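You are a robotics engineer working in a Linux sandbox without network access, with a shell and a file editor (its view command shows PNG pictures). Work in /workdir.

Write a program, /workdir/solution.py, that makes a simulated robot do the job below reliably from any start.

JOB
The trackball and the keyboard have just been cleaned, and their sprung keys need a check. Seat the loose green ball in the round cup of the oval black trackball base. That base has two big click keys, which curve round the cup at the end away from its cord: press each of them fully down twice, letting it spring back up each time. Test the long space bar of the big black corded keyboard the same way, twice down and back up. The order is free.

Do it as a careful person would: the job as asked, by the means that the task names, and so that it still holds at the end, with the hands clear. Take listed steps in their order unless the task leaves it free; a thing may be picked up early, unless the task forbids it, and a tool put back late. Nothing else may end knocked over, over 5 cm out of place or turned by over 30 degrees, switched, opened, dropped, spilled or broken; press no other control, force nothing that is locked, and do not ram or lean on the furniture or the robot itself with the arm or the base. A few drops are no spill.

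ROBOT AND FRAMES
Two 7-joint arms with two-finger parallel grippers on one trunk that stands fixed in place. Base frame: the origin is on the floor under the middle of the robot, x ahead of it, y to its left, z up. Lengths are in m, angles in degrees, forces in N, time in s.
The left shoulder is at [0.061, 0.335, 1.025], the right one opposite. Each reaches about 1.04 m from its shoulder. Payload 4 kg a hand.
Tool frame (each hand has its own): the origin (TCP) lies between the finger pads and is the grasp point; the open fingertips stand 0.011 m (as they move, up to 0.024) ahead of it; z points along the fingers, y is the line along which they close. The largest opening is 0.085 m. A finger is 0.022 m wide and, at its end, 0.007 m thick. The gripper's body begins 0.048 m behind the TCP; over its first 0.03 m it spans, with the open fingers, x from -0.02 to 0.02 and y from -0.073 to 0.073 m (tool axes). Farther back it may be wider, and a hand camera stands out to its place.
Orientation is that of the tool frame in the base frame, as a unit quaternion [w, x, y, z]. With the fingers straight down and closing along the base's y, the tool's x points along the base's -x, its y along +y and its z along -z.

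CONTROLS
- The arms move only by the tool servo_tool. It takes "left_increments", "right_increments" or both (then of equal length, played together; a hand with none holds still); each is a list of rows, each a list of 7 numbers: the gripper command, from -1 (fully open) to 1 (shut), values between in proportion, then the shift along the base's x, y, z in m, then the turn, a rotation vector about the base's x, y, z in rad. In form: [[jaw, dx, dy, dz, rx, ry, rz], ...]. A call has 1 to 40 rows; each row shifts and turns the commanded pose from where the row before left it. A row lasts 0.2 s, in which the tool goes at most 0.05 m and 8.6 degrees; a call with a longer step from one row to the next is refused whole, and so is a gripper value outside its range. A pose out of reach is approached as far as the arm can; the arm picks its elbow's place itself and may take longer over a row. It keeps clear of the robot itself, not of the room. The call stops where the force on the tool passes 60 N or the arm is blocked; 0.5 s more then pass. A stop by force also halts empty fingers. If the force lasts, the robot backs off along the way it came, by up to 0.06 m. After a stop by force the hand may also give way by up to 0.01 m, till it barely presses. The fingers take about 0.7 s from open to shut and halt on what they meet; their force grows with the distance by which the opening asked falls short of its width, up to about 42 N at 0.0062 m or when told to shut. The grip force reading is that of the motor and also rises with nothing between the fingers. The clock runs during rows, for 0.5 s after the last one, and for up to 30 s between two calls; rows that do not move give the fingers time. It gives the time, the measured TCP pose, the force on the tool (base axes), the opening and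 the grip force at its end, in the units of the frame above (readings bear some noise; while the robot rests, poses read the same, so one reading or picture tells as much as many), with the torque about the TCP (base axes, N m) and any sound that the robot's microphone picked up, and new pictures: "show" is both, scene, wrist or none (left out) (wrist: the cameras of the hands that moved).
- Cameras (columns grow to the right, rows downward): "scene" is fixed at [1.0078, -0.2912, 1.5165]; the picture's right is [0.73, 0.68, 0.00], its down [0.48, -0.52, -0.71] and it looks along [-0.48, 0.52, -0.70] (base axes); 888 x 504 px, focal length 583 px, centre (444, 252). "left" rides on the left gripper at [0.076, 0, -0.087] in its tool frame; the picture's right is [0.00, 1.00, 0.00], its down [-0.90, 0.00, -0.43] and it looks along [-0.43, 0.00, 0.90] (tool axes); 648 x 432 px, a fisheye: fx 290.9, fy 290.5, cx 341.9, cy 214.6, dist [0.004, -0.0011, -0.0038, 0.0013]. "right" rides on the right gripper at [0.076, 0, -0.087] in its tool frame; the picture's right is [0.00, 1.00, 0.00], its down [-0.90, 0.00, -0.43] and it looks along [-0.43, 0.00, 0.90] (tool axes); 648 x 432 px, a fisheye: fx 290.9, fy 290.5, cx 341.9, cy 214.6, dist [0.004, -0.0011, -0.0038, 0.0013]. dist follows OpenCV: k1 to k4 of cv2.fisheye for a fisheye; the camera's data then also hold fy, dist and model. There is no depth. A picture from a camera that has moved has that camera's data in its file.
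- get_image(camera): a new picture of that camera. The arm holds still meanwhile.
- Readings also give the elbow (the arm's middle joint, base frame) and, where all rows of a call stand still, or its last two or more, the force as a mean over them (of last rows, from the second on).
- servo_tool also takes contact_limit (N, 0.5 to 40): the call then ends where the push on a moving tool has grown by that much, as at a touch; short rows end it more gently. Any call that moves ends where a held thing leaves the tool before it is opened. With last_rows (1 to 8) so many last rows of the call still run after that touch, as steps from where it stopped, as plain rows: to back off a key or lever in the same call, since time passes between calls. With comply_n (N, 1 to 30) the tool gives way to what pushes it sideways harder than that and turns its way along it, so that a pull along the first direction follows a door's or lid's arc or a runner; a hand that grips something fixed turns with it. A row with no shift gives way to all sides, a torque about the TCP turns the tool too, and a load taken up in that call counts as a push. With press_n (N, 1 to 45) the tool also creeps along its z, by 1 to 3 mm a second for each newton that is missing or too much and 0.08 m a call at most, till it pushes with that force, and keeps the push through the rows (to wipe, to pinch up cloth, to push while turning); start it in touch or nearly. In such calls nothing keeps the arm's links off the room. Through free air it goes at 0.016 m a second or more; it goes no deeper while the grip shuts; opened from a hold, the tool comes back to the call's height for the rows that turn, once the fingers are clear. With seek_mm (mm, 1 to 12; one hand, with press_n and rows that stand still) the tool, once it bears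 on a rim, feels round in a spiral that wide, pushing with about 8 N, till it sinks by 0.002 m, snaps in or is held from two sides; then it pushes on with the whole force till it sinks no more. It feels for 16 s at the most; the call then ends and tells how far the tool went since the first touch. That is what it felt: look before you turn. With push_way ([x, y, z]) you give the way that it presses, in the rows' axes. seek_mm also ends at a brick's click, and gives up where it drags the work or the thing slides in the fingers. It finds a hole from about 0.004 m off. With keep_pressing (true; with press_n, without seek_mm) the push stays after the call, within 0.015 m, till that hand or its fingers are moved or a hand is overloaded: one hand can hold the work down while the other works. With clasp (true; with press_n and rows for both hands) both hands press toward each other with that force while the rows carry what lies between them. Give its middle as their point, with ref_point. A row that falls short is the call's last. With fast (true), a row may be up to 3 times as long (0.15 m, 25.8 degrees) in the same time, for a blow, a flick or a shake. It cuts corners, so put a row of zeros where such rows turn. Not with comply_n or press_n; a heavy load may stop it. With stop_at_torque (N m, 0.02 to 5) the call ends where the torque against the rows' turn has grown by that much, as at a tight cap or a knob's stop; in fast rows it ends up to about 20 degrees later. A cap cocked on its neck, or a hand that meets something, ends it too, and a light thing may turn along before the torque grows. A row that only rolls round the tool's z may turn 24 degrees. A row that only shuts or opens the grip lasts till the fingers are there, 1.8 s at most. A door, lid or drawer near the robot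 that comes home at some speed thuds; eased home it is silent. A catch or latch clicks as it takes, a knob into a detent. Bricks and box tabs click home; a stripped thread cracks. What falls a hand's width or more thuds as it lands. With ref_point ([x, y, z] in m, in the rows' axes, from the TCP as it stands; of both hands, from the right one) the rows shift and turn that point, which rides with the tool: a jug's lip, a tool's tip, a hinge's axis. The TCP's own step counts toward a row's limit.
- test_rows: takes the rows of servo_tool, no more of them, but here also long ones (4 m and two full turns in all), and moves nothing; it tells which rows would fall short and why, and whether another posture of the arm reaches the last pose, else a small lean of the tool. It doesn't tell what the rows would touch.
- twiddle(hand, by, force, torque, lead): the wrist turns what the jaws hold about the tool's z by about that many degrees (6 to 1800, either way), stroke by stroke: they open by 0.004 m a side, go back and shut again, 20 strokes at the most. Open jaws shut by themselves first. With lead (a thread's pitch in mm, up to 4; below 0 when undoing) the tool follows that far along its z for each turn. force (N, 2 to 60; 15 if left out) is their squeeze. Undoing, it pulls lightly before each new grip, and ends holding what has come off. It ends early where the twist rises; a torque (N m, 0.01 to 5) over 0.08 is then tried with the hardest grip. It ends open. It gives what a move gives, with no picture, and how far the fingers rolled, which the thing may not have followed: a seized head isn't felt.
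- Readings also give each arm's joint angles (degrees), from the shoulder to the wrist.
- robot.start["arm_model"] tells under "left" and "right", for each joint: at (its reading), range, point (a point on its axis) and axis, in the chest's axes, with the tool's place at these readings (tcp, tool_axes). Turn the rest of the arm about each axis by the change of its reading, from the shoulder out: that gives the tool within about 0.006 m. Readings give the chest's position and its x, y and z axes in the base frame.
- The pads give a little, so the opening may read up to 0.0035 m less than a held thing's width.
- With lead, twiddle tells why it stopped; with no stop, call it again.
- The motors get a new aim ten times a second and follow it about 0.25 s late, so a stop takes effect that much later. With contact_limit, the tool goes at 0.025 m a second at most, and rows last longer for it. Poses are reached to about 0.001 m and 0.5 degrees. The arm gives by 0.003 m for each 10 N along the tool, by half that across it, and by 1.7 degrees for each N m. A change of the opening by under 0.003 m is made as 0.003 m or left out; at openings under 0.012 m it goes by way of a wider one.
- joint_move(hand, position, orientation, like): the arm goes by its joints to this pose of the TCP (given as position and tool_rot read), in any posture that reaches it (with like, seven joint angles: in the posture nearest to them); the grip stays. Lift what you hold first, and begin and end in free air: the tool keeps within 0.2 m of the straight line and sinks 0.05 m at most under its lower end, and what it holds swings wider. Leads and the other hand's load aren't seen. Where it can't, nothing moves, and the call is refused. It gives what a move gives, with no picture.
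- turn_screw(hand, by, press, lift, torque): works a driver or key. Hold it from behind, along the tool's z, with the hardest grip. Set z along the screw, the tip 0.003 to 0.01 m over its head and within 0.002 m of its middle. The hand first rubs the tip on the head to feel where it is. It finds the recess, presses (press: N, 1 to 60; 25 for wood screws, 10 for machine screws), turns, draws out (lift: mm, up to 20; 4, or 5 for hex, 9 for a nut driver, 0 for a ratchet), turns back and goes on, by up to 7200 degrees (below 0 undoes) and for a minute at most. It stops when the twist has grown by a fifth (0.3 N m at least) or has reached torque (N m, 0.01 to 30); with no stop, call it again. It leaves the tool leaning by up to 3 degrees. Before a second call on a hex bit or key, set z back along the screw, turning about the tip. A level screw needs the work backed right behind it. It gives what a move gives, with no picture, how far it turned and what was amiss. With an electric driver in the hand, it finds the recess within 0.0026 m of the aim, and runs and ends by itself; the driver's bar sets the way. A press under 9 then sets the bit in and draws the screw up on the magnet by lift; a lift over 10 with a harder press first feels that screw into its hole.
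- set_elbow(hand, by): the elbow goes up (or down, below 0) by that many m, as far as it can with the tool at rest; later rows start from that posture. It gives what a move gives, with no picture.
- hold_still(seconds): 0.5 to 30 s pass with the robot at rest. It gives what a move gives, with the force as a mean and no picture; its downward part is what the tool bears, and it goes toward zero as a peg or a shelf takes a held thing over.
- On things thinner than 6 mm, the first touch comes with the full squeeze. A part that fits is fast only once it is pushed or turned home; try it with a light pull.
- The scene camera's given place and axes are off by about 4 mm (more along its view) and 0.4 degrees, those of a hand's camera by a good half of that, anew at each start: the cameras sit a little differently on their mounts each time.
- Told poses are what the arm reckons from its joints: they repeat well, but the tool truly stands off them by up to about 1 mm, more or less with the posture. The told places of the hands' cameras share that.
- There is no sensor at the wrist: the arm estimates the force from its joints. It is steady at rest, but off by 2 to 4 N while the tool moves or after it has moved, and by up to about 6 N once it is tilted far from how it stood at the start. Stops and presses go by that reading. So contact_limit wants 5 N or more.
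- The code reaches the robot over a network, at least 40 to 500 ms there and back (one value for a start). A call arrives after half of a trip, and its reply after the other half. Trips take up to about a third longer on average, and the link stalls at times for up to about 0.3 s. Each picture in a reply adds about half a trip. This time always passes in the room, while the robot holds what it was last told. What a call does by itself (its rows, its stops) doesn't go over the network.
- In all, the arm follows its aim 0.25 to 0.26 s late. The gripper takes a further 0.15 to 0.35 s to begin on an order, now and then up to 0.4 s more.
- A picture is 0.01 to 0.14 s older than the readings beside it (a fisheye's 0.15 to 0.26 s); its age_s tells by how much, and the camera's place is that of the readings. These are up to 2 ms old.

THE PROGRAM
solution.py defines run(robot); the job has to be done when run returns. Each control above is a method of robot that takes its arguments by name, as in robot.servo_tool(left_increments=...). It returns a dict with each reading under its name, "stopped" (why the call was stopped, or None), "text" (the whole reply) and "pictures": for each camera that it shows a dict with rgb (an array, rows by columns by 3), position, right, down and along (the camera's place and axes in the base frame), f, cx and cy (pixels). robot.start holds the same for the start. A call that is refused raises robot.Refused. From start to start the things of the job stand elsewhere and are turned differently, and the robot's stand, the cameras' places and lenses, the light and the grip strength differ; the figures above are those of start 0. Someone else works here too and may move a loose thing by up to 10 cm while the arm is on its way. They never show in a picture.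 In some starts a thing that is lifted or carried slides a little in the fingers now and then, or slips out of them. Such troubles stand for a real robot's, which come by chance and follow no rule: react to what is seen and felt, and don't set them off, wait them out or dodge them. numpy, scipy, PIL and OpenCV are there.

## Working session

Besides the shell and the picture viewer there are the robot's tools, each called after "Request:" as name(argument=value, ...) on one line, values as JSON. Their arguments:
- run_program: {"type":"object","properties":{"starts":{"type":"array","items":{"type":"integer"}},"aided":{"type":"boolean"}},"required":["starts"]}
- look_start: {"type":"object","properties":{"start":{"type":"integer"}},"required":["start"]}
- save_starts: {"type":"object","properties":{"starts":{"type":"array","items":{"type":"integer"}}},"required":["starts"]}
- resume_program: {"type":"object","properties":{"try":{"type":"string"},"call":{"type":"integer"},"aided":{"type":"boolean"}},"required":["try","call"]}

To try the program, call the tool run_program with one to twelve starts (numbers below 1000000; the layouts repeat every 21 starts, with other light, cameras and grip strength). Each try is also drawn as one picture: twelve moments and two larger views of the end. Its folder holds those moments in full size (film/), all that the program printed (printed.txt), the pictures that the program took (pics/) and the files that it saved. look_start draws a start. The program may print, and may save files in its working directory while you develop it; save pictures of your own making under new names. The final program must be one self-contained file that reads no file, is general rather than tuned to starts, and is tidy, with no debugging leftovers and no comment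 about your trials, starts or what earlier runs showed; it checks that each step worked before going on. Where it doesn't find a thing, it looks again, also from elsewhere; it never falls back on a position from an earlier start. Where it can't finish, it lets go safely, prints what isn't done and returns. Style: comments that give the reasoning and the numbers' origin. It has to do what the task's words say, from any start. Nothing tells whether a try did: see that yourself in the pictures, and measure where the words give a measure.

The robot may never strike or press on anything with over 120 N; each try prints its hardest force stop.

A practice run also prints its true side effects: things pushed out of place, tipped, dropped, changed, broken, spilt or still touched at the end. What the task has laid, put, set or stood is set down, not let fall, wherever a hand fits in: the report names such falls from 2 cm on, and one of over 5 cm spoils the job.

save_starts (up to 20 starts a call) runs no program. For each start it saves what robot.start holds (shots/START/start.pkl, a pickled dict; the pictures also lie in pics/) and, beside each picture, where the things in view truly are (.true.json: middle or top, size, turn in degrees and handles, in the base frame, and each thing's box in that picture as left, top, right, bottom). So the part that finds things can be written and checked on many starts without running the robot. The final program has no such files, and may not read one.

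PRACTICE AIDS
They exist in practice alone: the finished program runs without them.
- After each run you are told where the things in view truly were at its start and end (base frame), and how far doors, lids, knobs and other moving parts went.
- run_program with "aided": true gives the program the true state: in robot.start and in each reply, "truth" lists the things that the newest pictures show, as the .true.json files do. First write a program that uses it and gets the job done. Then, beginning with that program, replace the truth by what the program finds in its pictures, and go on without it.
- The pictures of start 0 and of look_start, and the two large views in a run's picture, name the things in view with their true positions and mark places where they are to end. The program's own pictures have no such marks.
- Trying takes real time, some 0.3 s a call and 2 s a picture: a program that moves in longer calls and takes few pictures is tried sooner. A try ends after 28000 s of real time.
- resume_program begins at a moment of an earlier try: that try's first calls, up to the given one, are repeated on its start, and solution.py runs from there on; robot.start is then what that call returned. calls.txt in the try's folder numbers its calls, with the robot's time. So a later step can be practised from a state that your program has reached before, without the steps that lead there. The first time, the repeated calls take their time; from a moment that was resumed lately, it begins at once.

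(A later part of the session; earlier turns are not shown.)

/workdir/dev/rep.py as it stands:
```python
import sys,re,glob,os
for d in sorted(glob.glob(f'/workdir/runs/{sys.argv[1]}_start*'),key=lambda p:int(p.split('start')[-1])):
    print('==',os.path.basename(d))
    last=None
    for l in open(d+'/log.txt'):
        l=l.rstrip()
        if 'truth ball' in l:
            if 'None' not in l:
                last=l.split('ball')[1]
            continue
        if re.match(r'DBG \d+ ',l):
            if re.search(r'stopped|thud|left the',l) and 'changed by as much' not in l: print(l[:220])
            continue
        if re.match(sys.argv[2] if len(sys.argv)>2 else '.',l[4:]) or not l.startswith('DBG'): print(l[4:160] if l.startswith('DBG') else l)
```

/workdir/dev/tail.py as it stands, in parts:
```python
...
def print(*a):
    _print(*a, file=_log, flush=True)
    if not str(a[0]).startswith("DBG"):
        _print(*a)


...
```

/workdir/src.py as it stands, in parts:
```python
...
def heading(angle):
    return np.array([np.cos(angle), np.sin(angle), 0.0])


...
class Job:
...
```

Request:
run_program(starts=[1,16,24,12,27], aided=true)

```text
start 1: the program ran to its end; ended at 90 s after 51 calls; force stops 0; side effects: none; picture: runs/025_start1/film.png
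truly, at the start (base frame, m): trackball ball middle [0.469, 0.304, 0.791], turned 76.0 degrees; trackball cup top [0.888, 0.137, 0.775], turned -45.0 degrees; right click key middle [0.877, 0.091, 0.783], slid to -0.0 (shut 0.0, open 0.001); left click key middle [0.841, 0.138, 0.783], slid to -0.0 (shut 0.0, open 0.001); space key middle [0.487, 0.395, 0.788], slid to -0.0 (shut 0.0, open 0.004); f-three key middle [0.528, 0.497, 0.793], slid to -0.0 (shut 0.0, open 0.004); f-two key middle [0.515, 0.511, 0.793], slid to -0.0 (shut 0.0, open 0.004); f-four key middle [0.542, 0.483, 0.793], slid to -0.0 (shut 0.0, open 0.004); f-one key middle [0.502, 0.525, 0.793], slid to -0.0 (shut 0.0, open 0.004); f-five key middle [0.561, 0.462, 0.793], slid to -0.0 (shut 0.0, open 0.004); four key middle [0.511, 0.48, 0.792], slid to -0.0 (shut 0.0, open 0.004); three key middle [0.498, 0.494, 0.792], slid to -0.0 (shut 0.0, open 0.004); five key middle [0.524, 0.467, 0.792], slid to -0.0 (shut 0.0, open 0.004); two key middle [0.485, 0.508, 0.792], slid to -0.0 (shut 0.0, open 0.004); escape key middle [0.476, 0.552, 0.793], slid to -0.0 (shut 0.0, open 0.004); f-six key middle [0.574, 0.449, 0.793], slid to -0.0 (shut 0.0, open 0.004)
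truly, at the end (base frame, m): trackball ball middle [0.888, 0.136, 0.802], turned 45.0 degrees; trackball cup top [0.888, 0.137, 0.775], turned -45.0 degrees; right click key middle [0.877, 0.091, 0.783], slid to -0.0 (shut 0.0, open 0.001); left click key middle [0.841, 0.138, 0.783], slid to -0.0 (shut 0.0, open 0.001); space key middle [0.487, 0.395, 0.788], slid to -0.0 (shut 0.0, open 0.004); control key middle [0.405, 0.481, 0.788], slid to -0.0 (shut 0.0, open 0.004); shift key middle [0.425, 0.488, 0.789], slid to -0.0 (shut 0.0, open 0.004); system key middle [0.421, 0.464, 0.788], slid to -0.0 (shut 0.0, open 0.004); caps key middle [0.436, 0.504, 0.79], slid to -0.0 (shut 0.0, open 0.004); alt key middle [0.438, 0.447, 0.788], slid to -0.0 (shut 0.0, open 0.004); tab key middle [0.448, 0.519, 0.791], slid to -0.0 (shut 0.0, open 0.004); letter z key middle [0.447, 0.465, 0.789], slid to -0.0 (shut 0.0, open 0.004); letter a key middle [0.454, 0.485, 0.79], slid to -0.0 (shut 0.0, open 0.004); backtick key middle [0.459, 0.536, 0.792], slid to -0.0 (shut 0.0, open 0.004); letter q key middle [0.464, 0.502, 0.791], slid to -0.0 (shut 0.0, open 0.004); letter x key middle [0.46, 0.451, 0.789], slid to -0.0 (shut 0.0, open 0.004)
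truly, parts that move: right click key slides from 0 (shut) to 1 (open) mm: -0 at the start, -0 to -0 on the way, -0 at the end; left click key slides from 0 (shut) to 1 (open) mm: -0 at the start, -0 to -0 on the way, -0 at the end; space key slides from 0 (shut) to 4 (open) mm: -0 at the start, -0 to -0 on the way, -0 at the end; f-three key slides from 0 (shut) to 4 (open) mm: -0 at the start, -0 to -0 on the way, -0 at the end; f-two key slides from 0 (shut) to 4 (open) mm: -0 at the start, -0 to -0 on the way, -0 at the end; f-four key slides from 0 (shut) to 4 (open) mm: -0 at the start, -0 to -0 on the way, -0 at the end; f-one key slides from 0 (shut) to 4 (open) mm: -0 at the start, -0 to -0 on the way, -0 at the end; f-five key slides from 0 (shut) to 4 (open) mm: -0 at the start, -0 to -0 on the way, -0 at the end
EXP let go at [0.4693 0.3049 0.8284] mode 0
done ball

start 16: the program ran to its end; ended at 99 s after 54 calls; force stops 0; side effects: none; picture: runs/025_start16/film.png
truly, at the start (base frame, m): trackball ball middle [0.499, -0.166, 0.791], turned -68.0 degrees; trackball cup top [0.674, -0.532, 0.775], turned -90.0 degrees; right click key middle [0.635, -0.556, 0.783], slid to -0.0 (shut 0.0, open 0.001); left click key middle [0.642, -0.498, 0.783], slid to -0.0 (shut 0.0, open 0.001); space key middle [0.574, -0.065, 0.788], slid to -0.0 (shut 0.0, open 0.004); alt key middle [0.575, 0.006, 0.788], slid to -0.0 (shut 0.0, open 0.004); system key middle [0.576, 0.03, 0.788], slid to -0.0 (shut 0.0, open 0.004); wrist rest middle [0.533, -0.516, 0.769], turned -97.0 degrees; letter v key middle [0.593, -0.044, 0.789], slid to -0.0 (shut 0.0, open 0.004); letter c key middle [0.594, -0.025, 0.789], slid to -0.0 (shut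 0.0, open 0.004); letter b key middle [0.593, -0.063, 0.789], slid to -0.0 (shut 0.0, open 0.004); letter x key middle [0.594, -0.006, 0.789], slid to -0.0 (shut 0.0, open 0.004); control key middle [0.577, 0.054, 0.788], slid to -0.0 (shut 0.0, open 0.004); letter n key middle [0.592, -0.082, 0.789], slid to -0.0 (shut 0.0, open 0.004); second alt key middle [0.572, -0.137, 0.788], slid to -0.0 (shut 0.0, open 0.004); letter z key middle [0.595, 0.013, 0.789], slid to -0.0 (shut 0.0, open 0.004)
truly, at the end (base frame, m): trackball ball middle [0.675, -0.531, 0.802], turned -103.0 degrees; trackball cup top [0.674, -0.532, 0.775], turned -90.0 degrees; right click key middle [0.635, -0.556, 0.783], slid to -0.0 (shut 0.0, open 0.001); left click key middle [0.642, -0.498, 0.783], slid to -0.0 (shut 0.0, open 0.001); space key middle [0.574, -0.065, 0.788], slid to -0.0 (shut 0.0, open 0.004); memory key middle [0.428, 0.504, 0.721], slid to -0.0 (shut 0.0, open 0.001); preset four key middle [0.428, 0.519, 0.721], slid to -0.0 (shut 0.0, open 0.001); wrist rest middle [0.533, -0.516, 0.769], turned -97.0 degrees; preset three key middle [0.428, 0.535, 0.721], slid to -0.0 (shut 0.0, open 0.001); preset two key middle [0.428, 0.55, 0.721], slid to -0.0 (shut 0.0, open 0.001); preset one key middle [0.428, 0.566, 0.721], slid to -0.0 (shut 0.0, open 0.001); desk down key middle [0.428, 0.581, 0.721], slid to -0.0 (shut 0.0, open 0.001); desk up key middle [0.428, 0.597, 0.721], slid to -0.0 (shut 0.0, open 0.001); silver laptop lid middle [0.096, -0.782, 0.877], turned to 106.0 degrees (shut 0.0, open 125.0); keypad enter key middle [0.576, -0.354, 0.788], slid to -0.0 (shut 0.0, open 0.004)
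truly, parts that move: right click key slides from 0 (shut) to 1 (open) mm: -0 at the start, -0 to -0 on the way, -0 at the end; left click key slides from 0 (shut) to 1 (open) mm: -0 at the start, -0 to -0 on the way, -0 at the end; space key slides from 0 (shut) to 4 (open) mm: -0 at the start, -0 to -0 on the way, -0 at the end; alt key slides from 0 (shut) to 4 (open) mm: -0 at the start, -0 to -0 on the way, -0 at the end; system key slides from 0 (shut) to 4 (open) mm: -0 at the start, -0 to -0 on the way, -0 at the end; letter v key slides from 0 (shut) to 4 (open) mm: -0 at the start, -0 to -0 on the way, -0 at the end; letter c key slides from 0 (shut) to 4 (open) mm: -0 at the start, -0 to -0 on the way, -0 at the end; letter b key slides from 0 (shut) to 4 (open) mm: -0 at the start, -0 to -0 on the way, -0 at the end
EXP let go at [ 0.5014 -0.4106  0.8216] mode 1
done ball

start 24: the program ran to its end; ended at 87 s after 51 calls; force stops 0; side effects: none; picture: runs/025_start24/film.png
truly, at the start (base frame, m): trackball ball middle [0.51, 0.327, 0.791], turned -50.0 degrees; trackball cup top [0.923, 0.172, 0.775], turned -45.0 degrees; right click key middle [0.913, 0.127, 0.783], slid to -0.0 (shut 0.0, open 0.001); left click key middle [0.877, 0.173, 0.783], slid to -0.0 (shut 0.0, open 0.001); space key middle [0.522, 0.43, 0.788], slid to -0.0 (shut 0.0, open 0.004); letter n key middle [0.548, 0.431, 0.789], slid to -0.0 (shut 0.0, open 0.004); letter m key middle [0.561, 0.418, 0.789], slid to -0.0 (shut 0.0, open 0.004); letter b key middle [0.534, 0.445, 0.789], slid to -0.0 (shut 0.0, open 0.004); second alt key middle [0.571, 0.379, 0.788], slid to -0.0 (shut 0.0, open 0.004); comma key middle [0.574, 0.404, 0.789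], slid to -0.0 (shut 0.0, open 0.004); letter v key middle [0.521, 0.459, 0.789], slid to -0.0 (shut 0.0, open 0.004); letter j key middle [0.568, 0.438, 0.79], slid to -0.0 (shut 0.0, open 0.004); letter h key middle [0.555, 0.452, 0.79], slid to -0.0 (shut 0.0, open 0.004); dot key middle [0.587, 0.39, 0.789], slid to -0.0 (shut 0.0, open 0.004); letter k key middle [0.581, 0.424, 0.79], slid to -0.0 (shut 0.0, open 0.004); letter g key middle [0.542, 0.465, 0.79], slid to -0.0 (shut 0.0, open 0.004)
truly, at the end (base frame, m): trackball ball middle [0.928, 0.171, 0.802], turned -73.0 degrees; trackball cup top [0.929, 0.171, 0.775], turned -41.0 degrees; right click key middle [0.922, 0.126, 0.783], slid to -0.0 (shut 0.0, open 0.001); left click key middle [0.883, 0.169, 0.783], slid to -0.0 (shut 0.0, open 0.001); space key middle [0.522, 0.43, 0.788], slid to -0.0 (shut 0.0, open 0.004); control key middle [0.44, 0.517, 0.788], slid to -0.0 (shut 0.0, open 0.004); system key middle [0.457, 0.499, 0.788], slid to -0.0 (shut 0.0, open 0.004); shift key middle [0.461, 0.523, 0.789], slid to -0.0 (shut 0.0, open 0.004); alt key middle [0.473, 0.482, 0.788], slid to -0.0 (shut 0.0, open 0.004); caps key middle [0.471, 0.54, 0.79], slid to -0.0 (shut 0.0, open 0.004); letter z key middle [0.482, 0.501, 0.789], slid to -0.0 (shut 0.0, open 0.004); letter a key middle [0.489, 0.521, 0.79], slid to -0.0 (shut 0.0, open 0.004); tab key middle [0.483, 0.555, 0.791], slid to -0.0 (shut 0.0, open 0.004); letter x key middle [0.495, 0.487, 0.789], slid to -0.0 (shut 0.0, open 0.004); letter s key middle [0.502, 0.507, 0.79], slid to -0.0 (shut 0.0, open 0.004); letter q key middle [0.5, 0.537, 0.791], slid to -0.0 (shut 0.0, open 0.004)
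truly, parts that move: right click key slides from 0 (shut) to 1 (open) mm: -0 at the start, -0 to -0 on the way, -0 at the end; left click key slides from 0 (shut) to 1 (open) mm: -0 at the start, -0 to -0 on the way, -0 at the end; space key slides from 0 (shut) to 4 (open) mm: -0 at the start, -0 to -0 on the way, -0 at the end; letter n key slides from 0 (shut) to 4 (open) mm: -0 at the start, -0 to -0 on the way, -0 at the end; letter m key slides from 0 (shut) to 4 (open) mm: -0 at the start, -0 to -0 on the way, -0 at the end; letter b key slides from 0 (shut) to 4 (open) mm: -0 at the start, -0 to -0 on the way, -0 at the end; second alt key slides from 0 (shut) to 4 (open) mm: -0 at the start, -0 to -0 on the way, -0 at the end; comma key slides from 0 (shut) to 4 (open) mm: -0 at the start, -0 to -0 on the way, -0 at the end
EXP let go at [0.7153 0.1325 0.8222] mode 1
done ball

start 12: the program ran to its end; ended at 72 s after 36 calls; force stops 0; side effects: none; picture: runs/025_start12/film.png
truly, at the start (base frame, m): trackball ball middle [0.568, 0.129, 0.791], turned 100.0 degrees; trackball cup top [0.674, -0.532, 0.775], turned -90.0 degrees; right click key middle [0.635, -0.556, 0.783], slid to -0.0 (shut 0.0, open 0.001); left click key middle [0.642, -0.498, 0.783], slid to -0.0 (shut 0.0, open 0.001); space key middle [0.574, -0.065, 0.788], slid to -0.0 (shut 0.0, open 0.004); alt key middle [0.575, 0.006, 0.788], slid to -0.0 (shut 0.0, open 0.004); system key middle [0.576, 0.03, 0.788], slid to -0.0 (shut 0.0, open 0.004); letter v key middle [0.593, -0.044, 0.789], slid to -0.0 (shut 0.0, open 0.004); letter c key middle [0.594, -0.025, 0.789], slid to -0.0 (shut 0.0, open 0.004); control key middle [0.577, 0.054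, 0.788], slid to -0.0 (shut 0.0, open 0.004); letter b key middle [0.593, -0.063, 0.789], slid to -0.0 (shut 0.0, open 0.004); letter x key middle [0.594, -0.006, 0.789], slid to -0.0 (shut 0.0, open 0.004); letter n key middle [0.592, -0.082, 0.789], slid to -0.0 (shut 0.0, open 0.004); letter z key middle [0.595, 0.013, 0.789], slid to -0.0 (shut 0.0, open 0.004); second alt key middle [0.572, -0.137, 0.788], slid to -0.0 (shut 0.0, open 0.004); letter m key middle [0.592, -0.101, 0.789], slid to -0.0 (shut 0.0, open 0.004)
truly, at the end (base frame, m): trackball ball middle [0.674, -0.531, 0.802], turned 11.0 degrees; trackball cup top [0.675, -0.532, 0.775], turned -90.0 degrees; right click key middle [0.636, -0.556, 0.783], slid to -0.0 (shut 0.0, open 0.001); left click key middle [0.643, -0.498, 0.783], slid to -0.0 (shut 0.0, open 0.001); space key middle [0.574, -0.065, 0.788], slid to -0.0 (shut 0.0, open 0.004); memory key middle [0.428, 0.504, 0.721], slid to -0.0 (shut 0.0, open 0.001); preset four key middle [0.428, 0.519, 0.721], slid to -0.0 (shut 0.0, open 0.001); wrist rest middle [0.533, -0.516, 0.769], turned -97.0 degrees; preset three key middle [0.428, 0.535, 0.721], slid to -0.0 (shut 0.0, open 0.001); preset two key middle [0.428, 0.55, 0.721], slid to -0.0 (shut 0.0, open 0.001); preset one key middle [0.428, 0.566, 0.721], slid to -0.0 (shut 0.0, open 0.001); desk down key middle [0.428, 0.581, 0.721], slid to -0.0 (shut 0.0, open 0.001); desk up key middle [0.428, 0.597, 0.721], slid to -0.0 (shut 0.0, open 0.001); silver laptop lid middle [0.096, -0.782, 0.877], turned to 106.0 degrees (shut 0.0, open 125.0); keypad enter key middle [0.576, -0.354, 0.788], slid to -0.0 (shut 0.0, open 0.004)
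truly, parts that move: right click key slides from 0 (shut) to 1 (open) mm: -0 at the start, -0 to -0 on the way, -0 at the end; left click key slides from 0 (shut) to 1 (open) mm: -0 at the start, -0 to -0 on the way, -0 at the end; space key slides from 0 (shut) to 4 (open) mm: -0 at the start, -0 to -0 on the way, -0 at the end; alt key slides from 0 (shut) to 4 (open) mm: -0 at the start, -0 to -0 on the way, -0 at the end; system key slides from 0 (shut) to 4 (open) mm: -0 at the start, -0 to -0 on the way, -0 at the end; letter v key slides from 0 (shut) to 4 (open) mm: -0 at the start, -0 to -0 on the way, -0 at the end; letter c key slides from 0 (shut) to 4 (open) mm: -0 at the start, -0 to -0 on the way, -0 at the end; control key slides from 0 (shut) to 4 (open) mm: -0 at the start, -0 to -0 on the way, -0 at the end
EXP let go at [ 0.6728 -0.529   0.8481] mode 3
done ball

start 27: the program ran to its end; ended at 101 s after 58 calls; force stops 0; side effects: none; picture: runs/025_start27/film.png
truly, at the start (base frame, m): trackball ball middle [0.492, -0.135, 0.791], turned 124.0 degrees; trackball cup top [0.674, -0.531, 0.775], turned -90.0 degrees; right click key middle [0.635, -0.556, 0.783], slid to -0.0 (shut 0.0, open 0.001); left click key middle [0.642, -0.498, 0.783], slid to -0.0 (shut 0.0, open 0.001); space key middle [0.574, -0.065, 0.788], slid to -0.0 (shut 0.0, open 0.004); second alt key middle [0.572, -0.137, 0.788], slid to -0.0 (shut 0.0, open 0.004); letter m key middle [0.592, -0.101, 0.789], slid to -0.0 (shut 0.0, open 0.004); comma key middle [0.591, -0.12, 0.789], slid to -0.0 (shut 0.0, open 0.004); letter n key middle [0.592, -0.082, 0.789], slid to -0.0 (shut 0.0, open 0.004); dot key middle [0.591, -0.139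, 0.789], slid to -0.0 (shut 0.0, open 0.004); letter b key middle [0.593, -0.063, 0.789], slid to -0.0 (shut 0.0, open 0.004); function key middle [0.571, -0.16, 0.788], slid to -0.0 (shut 0.0, open 0.004); letter k key middle [0.611, -0.111, 0.79], slid to -0.0 (shut 0.0, open 0.004); letter j key middle [0.611, -0.092, 0.79], slid to -0.0 (shut 0.0, open 0.004); letter l key middle [0.61, -0.13, 0.79], slid to -0.0 (shut 0.0, open 0.004); letter h key middle [0.612, -0.073, 0.79], slid to -0.0 (shut 0.0, open 0.004)
truly, at the end (base frame, m): trackball ball middle [0.675, -0.532, 0.802], turned 85.0 degrees; trackball cup top [0.674, -0.531, 0.775], turned -90.0 degrees; right click key middle [0.635, -0.556, 0.783], slid to -0.0 (shut 0.0, open 0.001); left click key middle [0.642, -0.498, 0.783], slid to -0.0 (shut 0.0, open 0.001); space key middle [0.574, -0.065, 0.788], slid to -0.0 (shut 0.0, open 0.004); memory key middle [0.428, 0.504, 0.721], slid to -0.0 (shut 0.0, open 0.001); preset four key middle [0.428, 0.519, 0.721], slid to -0.0 (shut 0.0, open 0.001); preset three key middle [0.428, 0.535, 0.721], slid to -0.0 (shut 0.0, open 0.001); wrist rest middle [0.533, -0.516, 0.769], turned -97.0 degrees; preset two key middle [0.428, 0.55, 0.721], slid to -0.0 (shut 0.0, open 0.001); preset one key middle [0.428, 0.566, 0.721], slid to -0.0 (shut 0.0, open 0.001); desk down key middle [0.428, 0.581, 0.721], slid to -0.0 (shut 0.0, open 0.001); desk up key middle [0.428, 0.597, 0.721], slid to -0.0 (shut 0.0, open 0.001); silver laptop lid middle [0.096, -0.782, 0.877], turned to 106.0 degrees (shut 0.0, open 125.0); keypad enter key middle [0.576, -0.353, 0.788], slid to -0.0 (shut 0.0, open 0.004); keypad dot key middle [0.566, -0.334, 0.788], slid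 to -0.0 (shut 0.0, open 0.004)
truly, parts that move: right click key slides from 0 (shut) to 1 (open) mm: -0 at the start, -0 to -0 on the way, -0 at the end; left click key slides from 0 (shut) to 1 (open) mm: -0 at the start, -0 to -0 on the way, -0 at the end; space key slides from 0 (shut) to 4 (open) mm: -0 at the start, -0 to -0 on the way, -0 at the end; second alt key slides from 0 (shut) to 4 (open) mm: -0 at the start, -0 to -0 on the way, -0 at the end; letter m key slides from 0 (shut) to 4 (open) mm: -0 at the start, -0 to -0 on the way, -0 at the end; comma key slides from 0 (shut) to 4 (open) mm: -0 at the start, -0 to -0 on the way, -0 at the end; letter n key slides from 0 (shut) to 4 (open) mm: -0 at the start, -0 to -0 on the way, -0 at the end; dot key slides from 0 (shut) to 4 (open) mm: -0 at the start, -0 to -0 on the way, -0 at the end
EXP let go at [ 0.567  -0.5057  0.8412] mode 2
done ball
```

```bash
cd /workdir; cat > dev/exp5.py <<'EOF'


# ---- experiment: the remembered places are 10 cm off; or the keyboard is never found
_find, _rng = Job.find, np.random.default_rng(int(__import__("time").time()))


def _find2(self, name, last_seen, spot, inspect):
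    if last_seen is not None:
        last_seen = last_seen.copy()
        last_seen[:3] += 0.1 * heading(_rng.uniform(0, 7))
    print("DBG find", name, last_seen)
    return _find(self, name, last_seen, spot, inspect)


_run0 = run


def run(robot):
    if int(round(abs(robot.start["right_position"][0]) * 1e4)) % 4 == 2:
        Job.spot_keyboard = lambda self, view: None
        print("EXP no keyboard")
    else:
        Job.find = _find2
    _run0(robot)
EOF
cat src.py dev/exp5.py dev/tail.py > solution.py
```

```text
(no output)
```

Request:
run_program(starts=[8,10,18,20,22], aided=true)

```text
start 8: the program ran to its end; ended at 148 s after 68 calls; force stops 0; side effects: none; picture: runs/026_start8/film.png
truly, at the start (base frame, m): trackball ball middle [0.491, 0.154, 0.791], turned -110.0 degrees; trackball cup top [0.674, -0.532, 0.775], turned -90.0 degrees; right click key middle [0.635, -0.556, 0.783], slid to -0.0 (shut 0.0, open 0.001); left click key middle [0.642, -0.498, 0.783], slid to -0.0 (shut 0.0, open 0.001); space key middle [0.574, -0.065, 0.788], slid to -0.0 (shut 0.0, open 0.004); letter b key middle [0.593, -0.063, 0.789], slid to -0.0 (shut 0.0, open 0.004); letter n key middle [0.592, -0.082, 0.789], slid to -0.0 (shut 0.0, open 0.004); letter v key middle [0.593, -0.044, 0.789], slid to -0.0 (shut 0.0, open 0.004); second alt key middle [0.572, -0.137, 0.788], slid to -0.0 (shut 0.0, open 0.004); alt key middle [0.575, 0.006, 0.788], slid to -0.0 (shut 0.0, open 0.004); letter m key middle [0.592, -0.101, 0.789], slid to -0.0 (shut 0.0, open 0.004); letter c key middle [0.594, -0.025, 0.789], slid to -0.0 (shut 0.0, open 0.004); wrist rest middle [0.533, -0.516, 0.769], turned -97.0 degrees; comma key middle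 [0.591, -0.121, 0.789], slid to -0.0 (shut 0.0, open 0.004); letter x key middle [0.594, -0.006, 0.789], slid to -0.0 (shut 0.0, open 0.004); function key middle [0.571, -0.16, 0.788], slid to -0.0 (shut 0.0, open 0.004)
truly, at the end (base frame, m): trackball ball middle [0.674, -0.532, 0.802], turned -175.0 degrees; trackball cup top [0.674, -0.532, 0.775], turned -90.0 degrees; right click key middle [0.635, -0.556, 0.783], slid to -0.0 (shut 0.0, open 0.001); left click key middle [0.642, -0.498, 0.783], slid to -0.0 (shut 0.0, open 0.001); space key middle [0.574, -0.065, 0.788], slid to -0.0 (shut 0.0, open 0.004); memory key middle [0.428, 0.504, 0.721], slid to -0.0 (shut 0.0, open 0.001); preset four key middle [0.428, 0.519, 0.721], slid to -0.0 (shut 0.0, open 0.001); wrist rest middle [0.533, -0.516, 0.769], turned -97.0 degrees; preset three key middle [0.428, 0.535, 0.721], slid to -0.0 (shut 0.0, open 0.001); preset two key middle [0.428, 0.55, 0.721], slid to -0.0 (shut 0.0, open 0.001); preset one key middle [0.428, 0.566, 0.721], slid to -0.0 (shut 0.0, open 0.001); desk down key middle [0.428, 0.581, 0.721], slid to -0.0 (shut 0.0, open 0.001); desk up key middle [0.428, 0.597, 0.721], slid to -0.0 (shut 0.0, open 0.001); silver laptop lid middle [0.096, -0.782, 0.877], turned to 106.0 degrees (shut 0.0, open 125.0); keypad enter key middle [0.576, -0.354, 0.788], slid to -0.0 (shut 0.0, open 0.004); keypad dot key middle [0.566, -0.334, 0.788], slid to -0.0 (shut 0.0, open 0.004)
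truly, parts that move: right click key slides from 0 (shut) to 1 (open) mm: -0 at the start, -0 to -0 on the way, -0 at the end; left click key slides from 0 (shut) to 1 (open) mm: -0 at the start, -0 to -0 on the way, -0 at the end; space key slides from 0 (shut) to 4 (open) mm: -0 at the start, -0 to -0 on the way, -0 at the end; letter b key slides from 0 (shut) to 4 (open) mm: -0 at the start, -0 to -0 on the way, -0 at the end; letter n key slides from 0 (shut) to 4 (open) mm: -0 at the start, -0 to -0 on the way, -0 at the end; letter v key slides from 0 (shut) to 4 (open) mm: -0 at the start, -0 to -0 on the way, -0 at the end; second alt key slides from 0 (shut) to 4 (open) mm: -0 at the start, -0 to -0 on the way, -0 at the end; alt key slides from 0 (shut) to 4 (open) mm: -0 at the start, -0 to -0 on the way, -0 at the end
done: space bar pressed twice
done: left click key pressed twice
done: right click key pressed twice
done: ball seated
done: hands clear

start 10: the program ran to its end; ended at 143 s after 67 calls; force stops 0; side effects: none; picture: runs/026_start10/film.png
truly, at the start (base frame, m): trackball ball middle [0.493, 0.264, 0.791], turned -65.0 degrees; trackball cup top [0.888, 0.137, 0.775], turned -45.0 degrees; right click key middle [0.877, 0.091, 0.783], slid to -0.0 (shut 0.0, open 0.001); left click key middle [0.841, 0.138, 0.783], slid to -0.0 (shut 0.0, open 0.001); space key middle [0.487, 0.395, 0.788], slid to -0.0 (shut 0.0, open 0.004); letter v key middle [0.486, 0.424, 0.789], slid to -0.0 (shut 0.0, open 0.004); letter c key middle [0.473, 0.438, 0.789], slid to -0.0 (shut 0.0, open 0.004); letter f key middle [0.493, 0.444, 0.79], slid to -0.0 (shut 0.0, open 0.004); letter g key middle [0.506, 0.43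, 0.79], slid to -0.0 (shut 0.0, open 0.004); letter b key middle [0.499, 0.41, 0.789], slid to -0.0 (shut 0.0, open 0.004); letter d key middle [0.48, 0.458, 0.79], slid to -0.0 (shut 0.0, open 0.004); letter x key middle [0.46, 0.451, 0.789], slid to -0.0 (shut 0.0, open 0.004); letter r key middle [0.504, 0.46, 0.791], slid to -0.0 (shut 0.0, open 0.004); letter t key middle [0.517, 0.447, 0.791], slid to -0.0 (shut 0.0, open 0.004); letter h key middle [0.519, 0.416, 0.79], slid to -0.0 (shut 0.0, open 0.004); letter s key middle [0.467, 0.471, 0.79], slid to -0.0 (shut 0.0, open 0.004)
truly, at the end (base frame, m): trackball ball middle [0.887, 0.138, 0.802], turned -82.0 degrees; trackball cup top [0.888, 0.137, 0.775], turned -45.0 degrees; right click key middle [0.878, 0.091, 0.783], slid to -0.0 (shut 0.0, open 0.001); left click key middle [0.842, 0.138, 0.783], slid to -0.0 (shut 0.0, open 0.001); space key middle [0.487, 0.395, 0.788], slid to -0.0 (shut 0.0, open 0.004); control key middle [0.405, 0.481, 0.788], slid to -0.0 (shut 0.0, open 0.004); shift key middle [0.425, 0.488, 0.789], slid to -0.0 (shut 0.0, open 0.004); system key middle [0.421, 0.464, 0.788], slid to -0.0 (shut 0.0, open 0.004); caps key middle [0.436, 0.504, 0.79], slid to -0.0 (shut 0.0, open 0.004); alt key middle [0.438, 0.447, 0.788], slid to -0.0 (shut 0.0, open 0.004); tab key middle [0.448, 0.519, 0.791], slid to -0.0 (shut 0.0, open 0.004); letter z key middle [0.447, 0.465, 0.789], slid to -0.0 (shut 0.0, open 0.004); letter a key middle [0.454, 0.485, 0.79], slid to -0.0 (shut 0.0, open 0.004); backtick key middle [0.459, 0.536, 0.792], slid to -0.0 (shut 0.0, open 0.004); letter q key middle [0.465, 0.502, 0.791], slid to -0.0 (shut 0.0, open 0.004); letter x key middle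 [0.46, 0.451, 0.789], slid to -0.0 (shut 0.0, open 0.004)
truly, parts that move: right click key slides from 0 (shut) to 1 (open) mm: -0 at the start, -0 to -0 on the way, -0 at the end; left click key slides from 0 (shut) to 1 (open) mm: -0 at the start, -0 to -0 on the way, -0 at the end; space key slides from 0 (shut) to 4 (open) mm: -0 at the start, -0 to -0 on the way, -0 at the end; letter v key slides from 0 (shut) to 4 (open) mm: -0 at the start, -0 to -0 on the way, -0 at the end; letter c key slides from 0 (shut) to 4 (open) mm: -0 at the start, -0 to -0 on the way, -0 at the end; letter f key slides from 0 (shut) to 4 (open) mm: -0 at the start, -0 to -0 on the way, -0 at the end; letter g key slides from 0 (shut) to 4 (open) mm: -0 at the start, -0 to -0 on the way, -0 at the end; letter b key slides from 0 (shut) to 4 (open) mm: -0 at the start, -0 to -0 on the way, -0 at the end
done: space bar pressed twice
done: left click key pressed twice
done: right click key pressed twice
done: ball seated
done: hands clear

start 18: the program ran to its end; ended at 172 s after 72 calls; force stops 0; side effects: none; picture: runs/026_start18/film.png
truly, at the start (base frame, m): trackball ball middle [0.499, 0.078, 0.791], turned 71.0 degrees; trackball cup top [0.674, -0.531, 0.775], turned -90.0 degrees; right click key middle [0.635, -0.556, 0.783], slid to -0.0 (shut 0.0, open 0.001); left click key middle [0.642, -0.498, 0.783], slid to -0.0 (shut 0.0, open 0.001); space key middle [0.574, -0.065, 0.788], slid to -0.0 (shut 0.0, open 0.004); letter b key middle [0.593, -0.063, 0.789], slid to -0.0 (shut 0.0, open 0.004); letter n key middle [0.592, -0.082, 0.789], slid to -0.0 (shut 0.0, open 0.004); letter v key middle [0.593, -0.044, 0.789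], slid to -0.0 (shut 0.0, open 0.004); letter m key middle [0.592, -0.101, 0.789], slid to -0.0 (shut 0.0, open 0.004); letter c key middle [0.594, -0.025, 0.789], slid to -0.0 (shut 0.0, open 0.004); letter h key middle [0.612, -0.073, 0.79], slid to -0.0 (shut 0.0, open 0.004); letter g key middle [0.612, -0.054, 0.79], slid to -0.0 (shut 0.0, open 0.004); letter j key middle [0.611, -0.092, 0.79], slid to -0.0 (shut 0.0, open 0.004); letter f key middle [0.613, -0.035, 0.79], slid to -0.0 (shut 0.0, open 0.004); comma key middle [0.591, -0.12, 0.789], slid to -0.0 (shut 0.0, open 0.004); letter x key middle [0.594, -0.006, 0.789], slid to -0.0 (shut 0.0, open 0.004)
truly, at the end (base frame, m): trackball ball middle [0.675, -0.53, 0.802], turned 30.0 degrees; trackball cup top [0.674, -0.531, 0.775], turned -90.0 degrees; right click key middle [0.635, -0.556, 0.783], slid to -0.0 (shut 0.0, open 0.001); left click key middle [0.642, -0.498, 0.783], slid to -0.0 (shut 0.0, open 0.001); space key middle [0.574, -0.065, 0.788], slid to -0.0 (shut 0.0, open 0.004); memory key middle [0.428, 0.504, 0.721], slid to -0.0 (shut 0.0, open 0.001); preset four key middle [0.428, 0.519, 0.721], slid to -0.0 (shut 0.0, open 0.001); wrist rest middle [0.533, -0.516, 0.769], turned -97.0 degrees; preset three key middle [0.428, 0.535, 0.721], slid to -0.0 (shut 0.0, open 0.001); preset two key middle [0.428, 0.55, 0.721], slid to -0.0 (shut 0.0, open 0.001); preset one key middle [0.428, 0.566, 0.721], slid to -0.0 (shut 0.0, open 0.001); desk down key middle [0.428, 0.581, 0.721], slid to -0.0 (shut 0.0, open 0.001); desk up key middle [0.428, 0.597, 0.721], slid to -0.0 (shut 0.0, open 0.001); silver laptop lid middle [0.096, -0.782, 0.877], turned to 106.0 degrees (shut 0.0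, open 125.0); keypad enter key middle [0.576, -0.353, 0.788], slid to -0.0 (shut 0.0, open 0.004); keypad dot key middle [0.566, -0.334, 0.788], slid to -0.0 (shut 0.0, open 0.004)
truly, parts that move: right click key slides from 0 (shut) to 1 (open) mm: -0 at the start, -0 to -0 on the way, -0 at the end; left click key slides from 0 (shut) to 1 (open) mm: -0 at the start, -0 to -0 on the way, -0 at the end; space key slides from 0 (shut) to 4 (open) mm: -0 at the start, -0 to -0 on the way, -0 at the end; letter b key slides from 0 (shut) to 4 (open) mm: -0 at the start, -0 to -0 on the way, -0 at the end; letter n key slides from 0 (shut) to 4 (open) mm: -0 at the start, -0 to -0 on the way, -0 at the end; letter v key slides from 0 (shut) to 4 (open) mm: -0 at the start, -0 to -0 on the way, -0 at the end; letter m key slides from 0 (shut) to 4 (open) mm: -0 at the start, -0 to -0 on the way, -0 at the end; letter c key slides from 0 (shut) to 4 (open) mm: -0 at the start, -0 to -0 on the way, -0 at the end
done: space bar pressed twice
done: left click key pressed twice
done: right click key pressed twice
done: ball seated
done: hands clear

start 20: the program ran to its end; ended at 141 s after 67 calls; force stops 0; side effects: none; picture: runs/026_start20/film.png
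truly, at the start (base frame, m): trackball ball middle [0.514, 0.251, 0.791], turned -171.0 degrees; trackball cup top [0.888, 0.136, 0.775], turned -45.0 degrees; right click key middle [0.878, 0.091, 0.783], slid to -0.0 (shut 0.0, open 0.001); left click key middle [0.842, 0.137, 0.783], slid to -0.0 (shut 0.0, open 0.001); space key middle [0.487, 0.395, 0.788], slid to -0.0 (shut 0.0, open 0.004); second alt key middle [0.536, 0.343, 0.788], slid to -0.0 (shut 0.0, open 0.004); comma key middle [0.539, 0.368, 0.789], slid to -0.0 (shut 0.0, open 0.004); dot key middle [0.552, 0.354, 0.789], slid to -0.0 (shut 0.0, open 0.004); letter m key middle [0.525, 0.382, 0.789], slid to -0.0 (shut 0.0, open 0.004); letter l key middle [0.559, 0.375, 0.79], slid to -0.0 (shut 0.0, open 0.004); function key middle [0.553, 0.326, 0.788], slid to -0.0 (shut 0.0, open 0.004); slash key middle [0.565, 0.341, 0.789], slid to -0.0 (shut 0.0, open 0.004); letter k key middle [0.546, 0.388, 0.79], slid to -0.0 (shut 0.0, open 0.004); semicolon key middle [0.572, 0.361, 0.79], slid to -0.0 (shut 0.0, open 0.004); letter n key middle [0.512, 0.396, 0.789], slid to -0.0 (shut 0.0, open 0.004); letter j key middle [0.533, 0.402, 0.79], slid to -0.0 (shut 0.0, open 0.004)
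truly, at the end (base frame, m): trackball ball middle [0.888, 0.137, 0.802], turned 154.0 degrees; trackball cup top [0.888, 0.136, 0.775], turned -45.0 degrees; right click key middle [0.878, 0.091, 0.783], slid to -0.0 (shut 0.0, open 0.001); left click key middle [0.842, 0.137, 0.783], slid to -0.0 (shut 0.0, open 0.001); space key middle [0.487, 0.395, 0.788], slid to -0.0 (shut 0.0, open 0.004); control key middle [0.405, 0.481, 0.788], slid to -0.0 (shut 0.0, open 0.004); shift key middle [0.426, 0.487, 0.789], slid to -0.0 (shut 0.0, open 0.004); system key middle [0.421, 0.464, 0.788], slid to -0.0 (shut 0.0, open 0.004); caps key middle [0.436, 0.504, 0.79], slid to -0.0 (shut 0.0, open 0.004); alt key middle [0.438, 0.447, 0.788], slid to -0.0 (shut 0.0, open 0.004); tab key middle [0.448, 0.519, 0.791], slid to -0.0 (shut 0.0, open 0.004); letter z key middle [0.447, 0.465, 0.789], slid to -0.0 (shut 0.0, open 0.004); letter a key middle [0.454, 0.485, 0.79], slid to -0.0 (shut 0.0, open 0.004); backtick key middle [0.459, 0.536, 0.792], slid to -0.0 (shut 0.0, open 0.004); letter q key middle [0.465, 0.502, 0.791], slid to -0.0 (shut 0.0, open 0.004); letter x key middle [0.46, 0.451, 0.789], slid to -0.0 (shut 0.0, open 0.004)
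truly, parts that move: right click key slides from 0 (shut) to 1 (open) mm: -0 at the start, -0 to -0 on the way, -0 at the end; left click key slides from 0 (shut) to 1 (open) mm: -0 at the start, -0 to -0 on the way, -0 at the end; space key slides from 0 (shut) to 4 (open) mm: -0 at the start, -0 to -0 on the way, -0 at the end; second alt key slides from 0 (shut) to 4 (open) mm: -0 at the start, -0 to -0 on the way, -0 at the end; comma key slides from 0 (shut) to 4 (open) mm: -0 at the start, -0 to -0 on the way, -0 at the end; dot key slides from 0 (shut) to 4 (open) mm: -0 at the start, -0 to -0 on the way, -0 at the end; letter m key slides from 0 (shut) to 4 (open) mm: -0 at the start, -0 to -0 on the way, -0 at the end; letter l key slides from 0 (shut) to 4 (open) mm: -0 at the start, -0 to -0 on the way, -0 at the end
done: space bar pressed twice
done: left click key pressed twice
done: right click key pressed twice
done: ball seated
done: hands clear

start 22: the program ran to its end; ended at 210 s after 114 calls; force stops 0; side effects: none; picture: runs/026_start22/film.png
truly, at the start (base frame, m): trackball ball middle [0.47, 0.304, 0.791], turned 76.0 degrees; trackball cup top [0.888, 0.136, 0.775], turned -45.0 degrees; right click key middle [0.878, 0.091, 0.783], slid to -0.0 (shut 0.0, open 0.001); left click key middle [0.842, 0.137, 0.783], slid to -0.0 (shut 0.0, open 0.001); space key middle [0.487, 0.395, 0.788], slid to -0.0 (shut 0.0, open 0.004); comma key middle [0.539, 0.368, 0.789], slid to -0.0 (shut 0.0, open 0.004); second alt key middle [0.536, 0.343, 0.788], slid to -0.0 (shut 0.0, open 0.004); dot key middle [0.552, 0.354, 0.789], slid to -0.0 (shut 0.0, open 0.004); letter m key middle [0.525, 0.382, 0.789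], slid to -0.0 (shut 0.0, open 0.004); letter l key middle [0.559, 0.375, 0.79], slid to -0.0 (shut 0.0, open 0.004); letter k key middle [0.546, 0.388, 0.79], slid to -0.0 (shut 0.0, open 0.004); slash key middle [0.565, 0.341, 0.789], slid to -0.0 (shut 0.0, open 0.004); letter n key middle [0.512, 0.396, 0.789], slid to -0.0 (shut 0.0, open 0.004); semicolon key middle [0.572, 0.361, 0.79], slid to -0.0 (shut 0.0, open 0.004); letter j key middle [0.533, 0.402, 0.79], slid to -0.0 (shut 0.0, open 0.004); function key middle [0.553, 0.326, 0.788], slid to -0.0 (shut 0.0, open 0.004)
truly, at the end (base frame, m): trackball ball middle [0.888, 0.137, 0.802], turned 68.0 degrees; trackball cup top [0.888, 0.136, 0.775], turned -45.0 degrees; right click key middle [0.878, 0.091, 0.783], slid to -0.0 (shut 0.0, open 0.001); left click key middle [0.842, 0.137, 0.783], slid to -0.0 (shut 0.0, open 0.001); space key middle [0.487, 0.395, 0.788], slid to -0.0 (shut 0.0, open 0.004); control key middle [0.405, 0.481, 0.788], slid to -0.0 (shut 0.0, open 0.004); shift key middle [0.426, 0.487, 0.789], slid to -0.0 (shut 0.0, open 0.004); system key middle [0.421, 0.464, 0.788], slid to -0.0 (shut 0.0, open 0.004); caps key middle [0.436, 0.504, 0.79], slid to -0.0 (shut 0.0, open 0.004); alt key middle [0.438, 0.447, 0.788], slid to -0.0 (shut 0.0, open 0.004); tab key middle [0.448, 0.519, 0.791], slid to -0.0 (shut 0.0, open 0.004); letter z key middle [0.447, 0.465, 0.789], slid to -0.0 (shut 0.0, open 0.004); letter a key middle [0.454, 0.485, 0.79], slid to -0.0 (shut 0.0, open 0.004); backtick key middle [0.459, 0.536, 0.792], slid to -0.0 (shut 0.0, open 0.004); letter q key middle [0.465, 0.502, 0.791], slid to -0.0 (shut 0.0, open 0.004); letter x key middle [0.46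, 0.451, 0.789], slid to -0.0 (shut 0.0, open 0.004)
truly, parts that move: right click key slides from 0 (shut) to 1 (open) mm: -0 at the start, -0 to -0 on the way, -0 at the end; left click key slides from 0 (shut) to 1 (open) mm: -0 at the start, -0 to 1.2 on the way, -0 at the end; space key slides from 0 (shut) to 4 (open) mm: -0 at the start, -0 to -0 on the way, -0 at the end; comma key slides from 0 (shut) to 4 (open) mm: -0 at the start, -0 to -0 on the way, -0 at the end; second alt key slides from 0 (shut) to 4 (open) mm: -0 at the start, -0 to -0 on the way, -0 at the end; dot key slides from 0 (shut) to 4 (open) mm: -0 at the start, -0 to -0 on the way, -0 at the end; letter m key slides from 0 (shut) to 4 (open) mm: -0 at the start, -0 to -0 on the way, -0 at the end; letter l key slides from 0 (shut) to 4 (open) mm: -0 at the start, -0 to -0 on the way, -0 at the end
EXP no keyboard
NOT DONE: space bar pressed twice: the keyboard was not found within reach
done: left click key pressed twice
done: right click key pressed twice
done: ball seated
done: hands clear
```

```bash
cd /workdir; python3 dev/rep.py 026 'press|desk|seated|survey|base '; grep -n -B6 -A3 "truth left click" runs/026_start22/log.txt | cut -c1-200
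```

```text
== 026_start8
survey [ 0.5762 -0.0735  0.7856 -1.5916] [ 0.6775 -0.5409  0.7566  6.1524] [0.489  0.1447 0.7841]
press None click True -0.4
press None click True -0.2
desk 0.7635
done: space bar pressed twice
base [ 0.7251 -0.5723  0.7635  6.2088] 0.0756171498961954 0.011177145395510558
base [ 0.6743 -0.5307  0.7635  6.1375] 0.3398153147444893 0.47935301758246074
press None click True 3.8
press None click True 3.9
done: left click key pressed twice
base [ 0.6745 -0.5302  0.7635  6.1451] 0.3359576802501696 0.5629691243264578
press None click True 2.9
press None click True 2.3
done: right click key pressed twice
base [ 0.6729 -0.5302  0.7635  6.1811] 0.2719944959879005 0.5877019665396219
base [ 0.6749 -0.5309  0.7635  6.1471] 0.3326414573650214 0.6499615903102103
seated [-0.0003 -0.0006  0.0074] [-0.001   0.0001  0.0385]
done: ball seated
done: hands clear
== 026_start10
survey [ 0.4803  0.3875  0.7956 -0.8044] [0.883  0.1315 0.7666 0.6815] [0.4853 0.2557 0.7941]
press None click True 1.8
press None click True 1.7
desk 0.7636999999999999
done: space bar pressed twice
base [0.8899 0.1369 0.7637 0.6356] 0.10870323867900239 0.22211777435329735
base [0.889  0.1375 0.7637 0.6565] 0.2670914447117364 0.4225669970809712
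press None click True 4.8
press None click, click True 4.9
done: left click key pressed twice
base [0.8886 0.1386 0.7637 0.6616] 0.30950143748065123 0.4649797268564503
press None click True 0.7
press None click True 0.8
done: right click key pressed twice
base [0.8863 0.1369 0.7637 0.681 ] 0.26610873010770325 0.521153942721673
base [0.888  0.1372 0.7637 0.6466] 0.2919073995901526 0.5153693212115114
seated [-0.0027 -0.0009  0.0099] [-0.0014  0.0003  0.0385]
done: ball seated
done: hands clear
== 026_start18
survey [ 0.5684 -0.0708  0.7994 -1.6049] [ 0.667  -0.5384  0.7704 -0.0928] [0.4919 0.073  0.7979]
press None click True -0.6
press None click True -0.1
desk 0.7625
done: space bar pressed twice
base [ 0.6737 -0.531   0.7625  6.1462] 0.2972883534238486 0.546279136898245
press None click, click True 5.1
press None click, click True 3.7
done: left click key pressed twice
base [ 0.6763 -0.5319  0.7625  6.1453] 0.24410847558239052 0.27502399799224536
base [ 0.9069 -0.5743  0.7625  2.674 ] 0.0995356351396739 0.2935396150012545
base [ 0.6743 -0.5328  0.7625  6.1771] 0.24179463607445978 0.46729778326218485
press None click True 2.3
press None click True 2.8
done: right click key pressed twice
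base [ 0.6741 -0.5319  0.7625  6.1454] 0.2038763604162513 0.48539824674394694
base [ 0.6753 -0.5327  0.7625  6.1514] 0.305383215774197 0.623915047279311
seated [0.     0.0019 0.005 ] [-0.0012  0.0019  0.0385]
done: ball seated
done: hands clear
== 026_start20
survey [ 0.4839  0.3966  0.8229 -0.8139] [0.8818 0.137  0.7939 0.6539] [0.5102 0.2511 0.8214]
press None click True 4.7
press None click True 4.4
desk 0.7636999999999999
done: space bar pressed twice
base [0.8897 0.139  0.7637 0.5891] 0.13324969613061685 0.2828904093593374
base [0.8899 0.1372 0.7637 0.6578] 0.32605008619683457 0.6164547782143616
press None click True 5.1
press None click True 5.0
done: left click key pressed twice
base [0.8897 0.1373 0.7637 0.6627] 0.3012186808932408 0.626381761107742
press None click True -0.2
press None click True -0.0
done: right click key pressed twice
base [0.8885 0.1364 0.7637 0.6798] 0.3517562933319903 0.6790919738798517
base [0.8893 0.1376 0.7637 0.6595] 0.31448803759264343 0.6490900702768206
seated [-0.0024  0.0004  0.0079] [-0.0014 -0.0002  0.0385]
done: ball seated
done: hands clear
== 026_start22
EXP no keyboard
survey None [0.8913 0.134  0.7718 0.6182] [0.4746 0.2994 0.7993]
NOT DONE: space bar pressed twice: the keyboard was not found within reach
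base [0.8856 0.1359 0.7718 0.6602] 0.3388466776449853 0.5296657575770763
press None click True 62.7
press None click True 62.7
done: left click key pressed twice
base [0.8861 0.1366 0.7718 0.6578] 0.35154548060318735 0.5260289853974394
press None click True 9.2
press None click True 8.2
done: right click key pressed twice
base [0.8834 0.1378 0.7718 0.6676] 0.28525282812503955 0.536271322633573
base [0.8853 0.1366 0.7718 0.6579] 0.3435366313874512 0.5375861816032109
seated [-0.0013  0.0003  0.001 ] [-0.0004  0.0003  0.0385]
done: ball seated
done: hands clear
192-DBG 75 servo 119.7 l [0.8249 0.1407 0.8362] 0.0 [0.7, -0.5, 3.0] [ 10  66 -13  38  13  58  -4]  
193-DBG    truth ball [0.47, 0.304, 0.791]
194-DBG    truth ball None
195-DBG 76 servo 128.9 l [0.8247 0.1404 0.8102] 0.0 [0.1, 0.0, 4.2] [ 10  67 -12  40  13  55  -5]  click
196-DBG    truth ball [0.47, 0.304, 0.791]
197-DBG    truth ball None
198:DBG    truth left click key 0.0012
199-DBG press None click True 62.7
200-DBG 77 servo 130.2 l [0.825  0.1399 0.8361] 0.0 [-1.3, 0.4, 0.7] [ 10  66 -12  38  13  58  -4]  
201-DBG    truth ball [0.47, 0.304, 0.791]
202-DBG    truth ball None
203-DBG 78 servo 139.4 l [0.8248 0.1395 0.8102] 0.0 [-1.2, -0.1, 2.5] [ 10  67 -12  40  13  55  -5]  click
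204-DBG    truth ball [0.47, 0.304, 0.791]
205-DBG    truth ball None
206:DBG    truth left click key 0.0012
207-DBG press None click True 62.7
208-done: left click key pressed twice
209-DBG 79 servo 140.4 l [0.8244 0.1395 0.8812] 0.0 [0.4, -1.1, 3.2] [ 11  64 -12  34  12  64  -4]  
```

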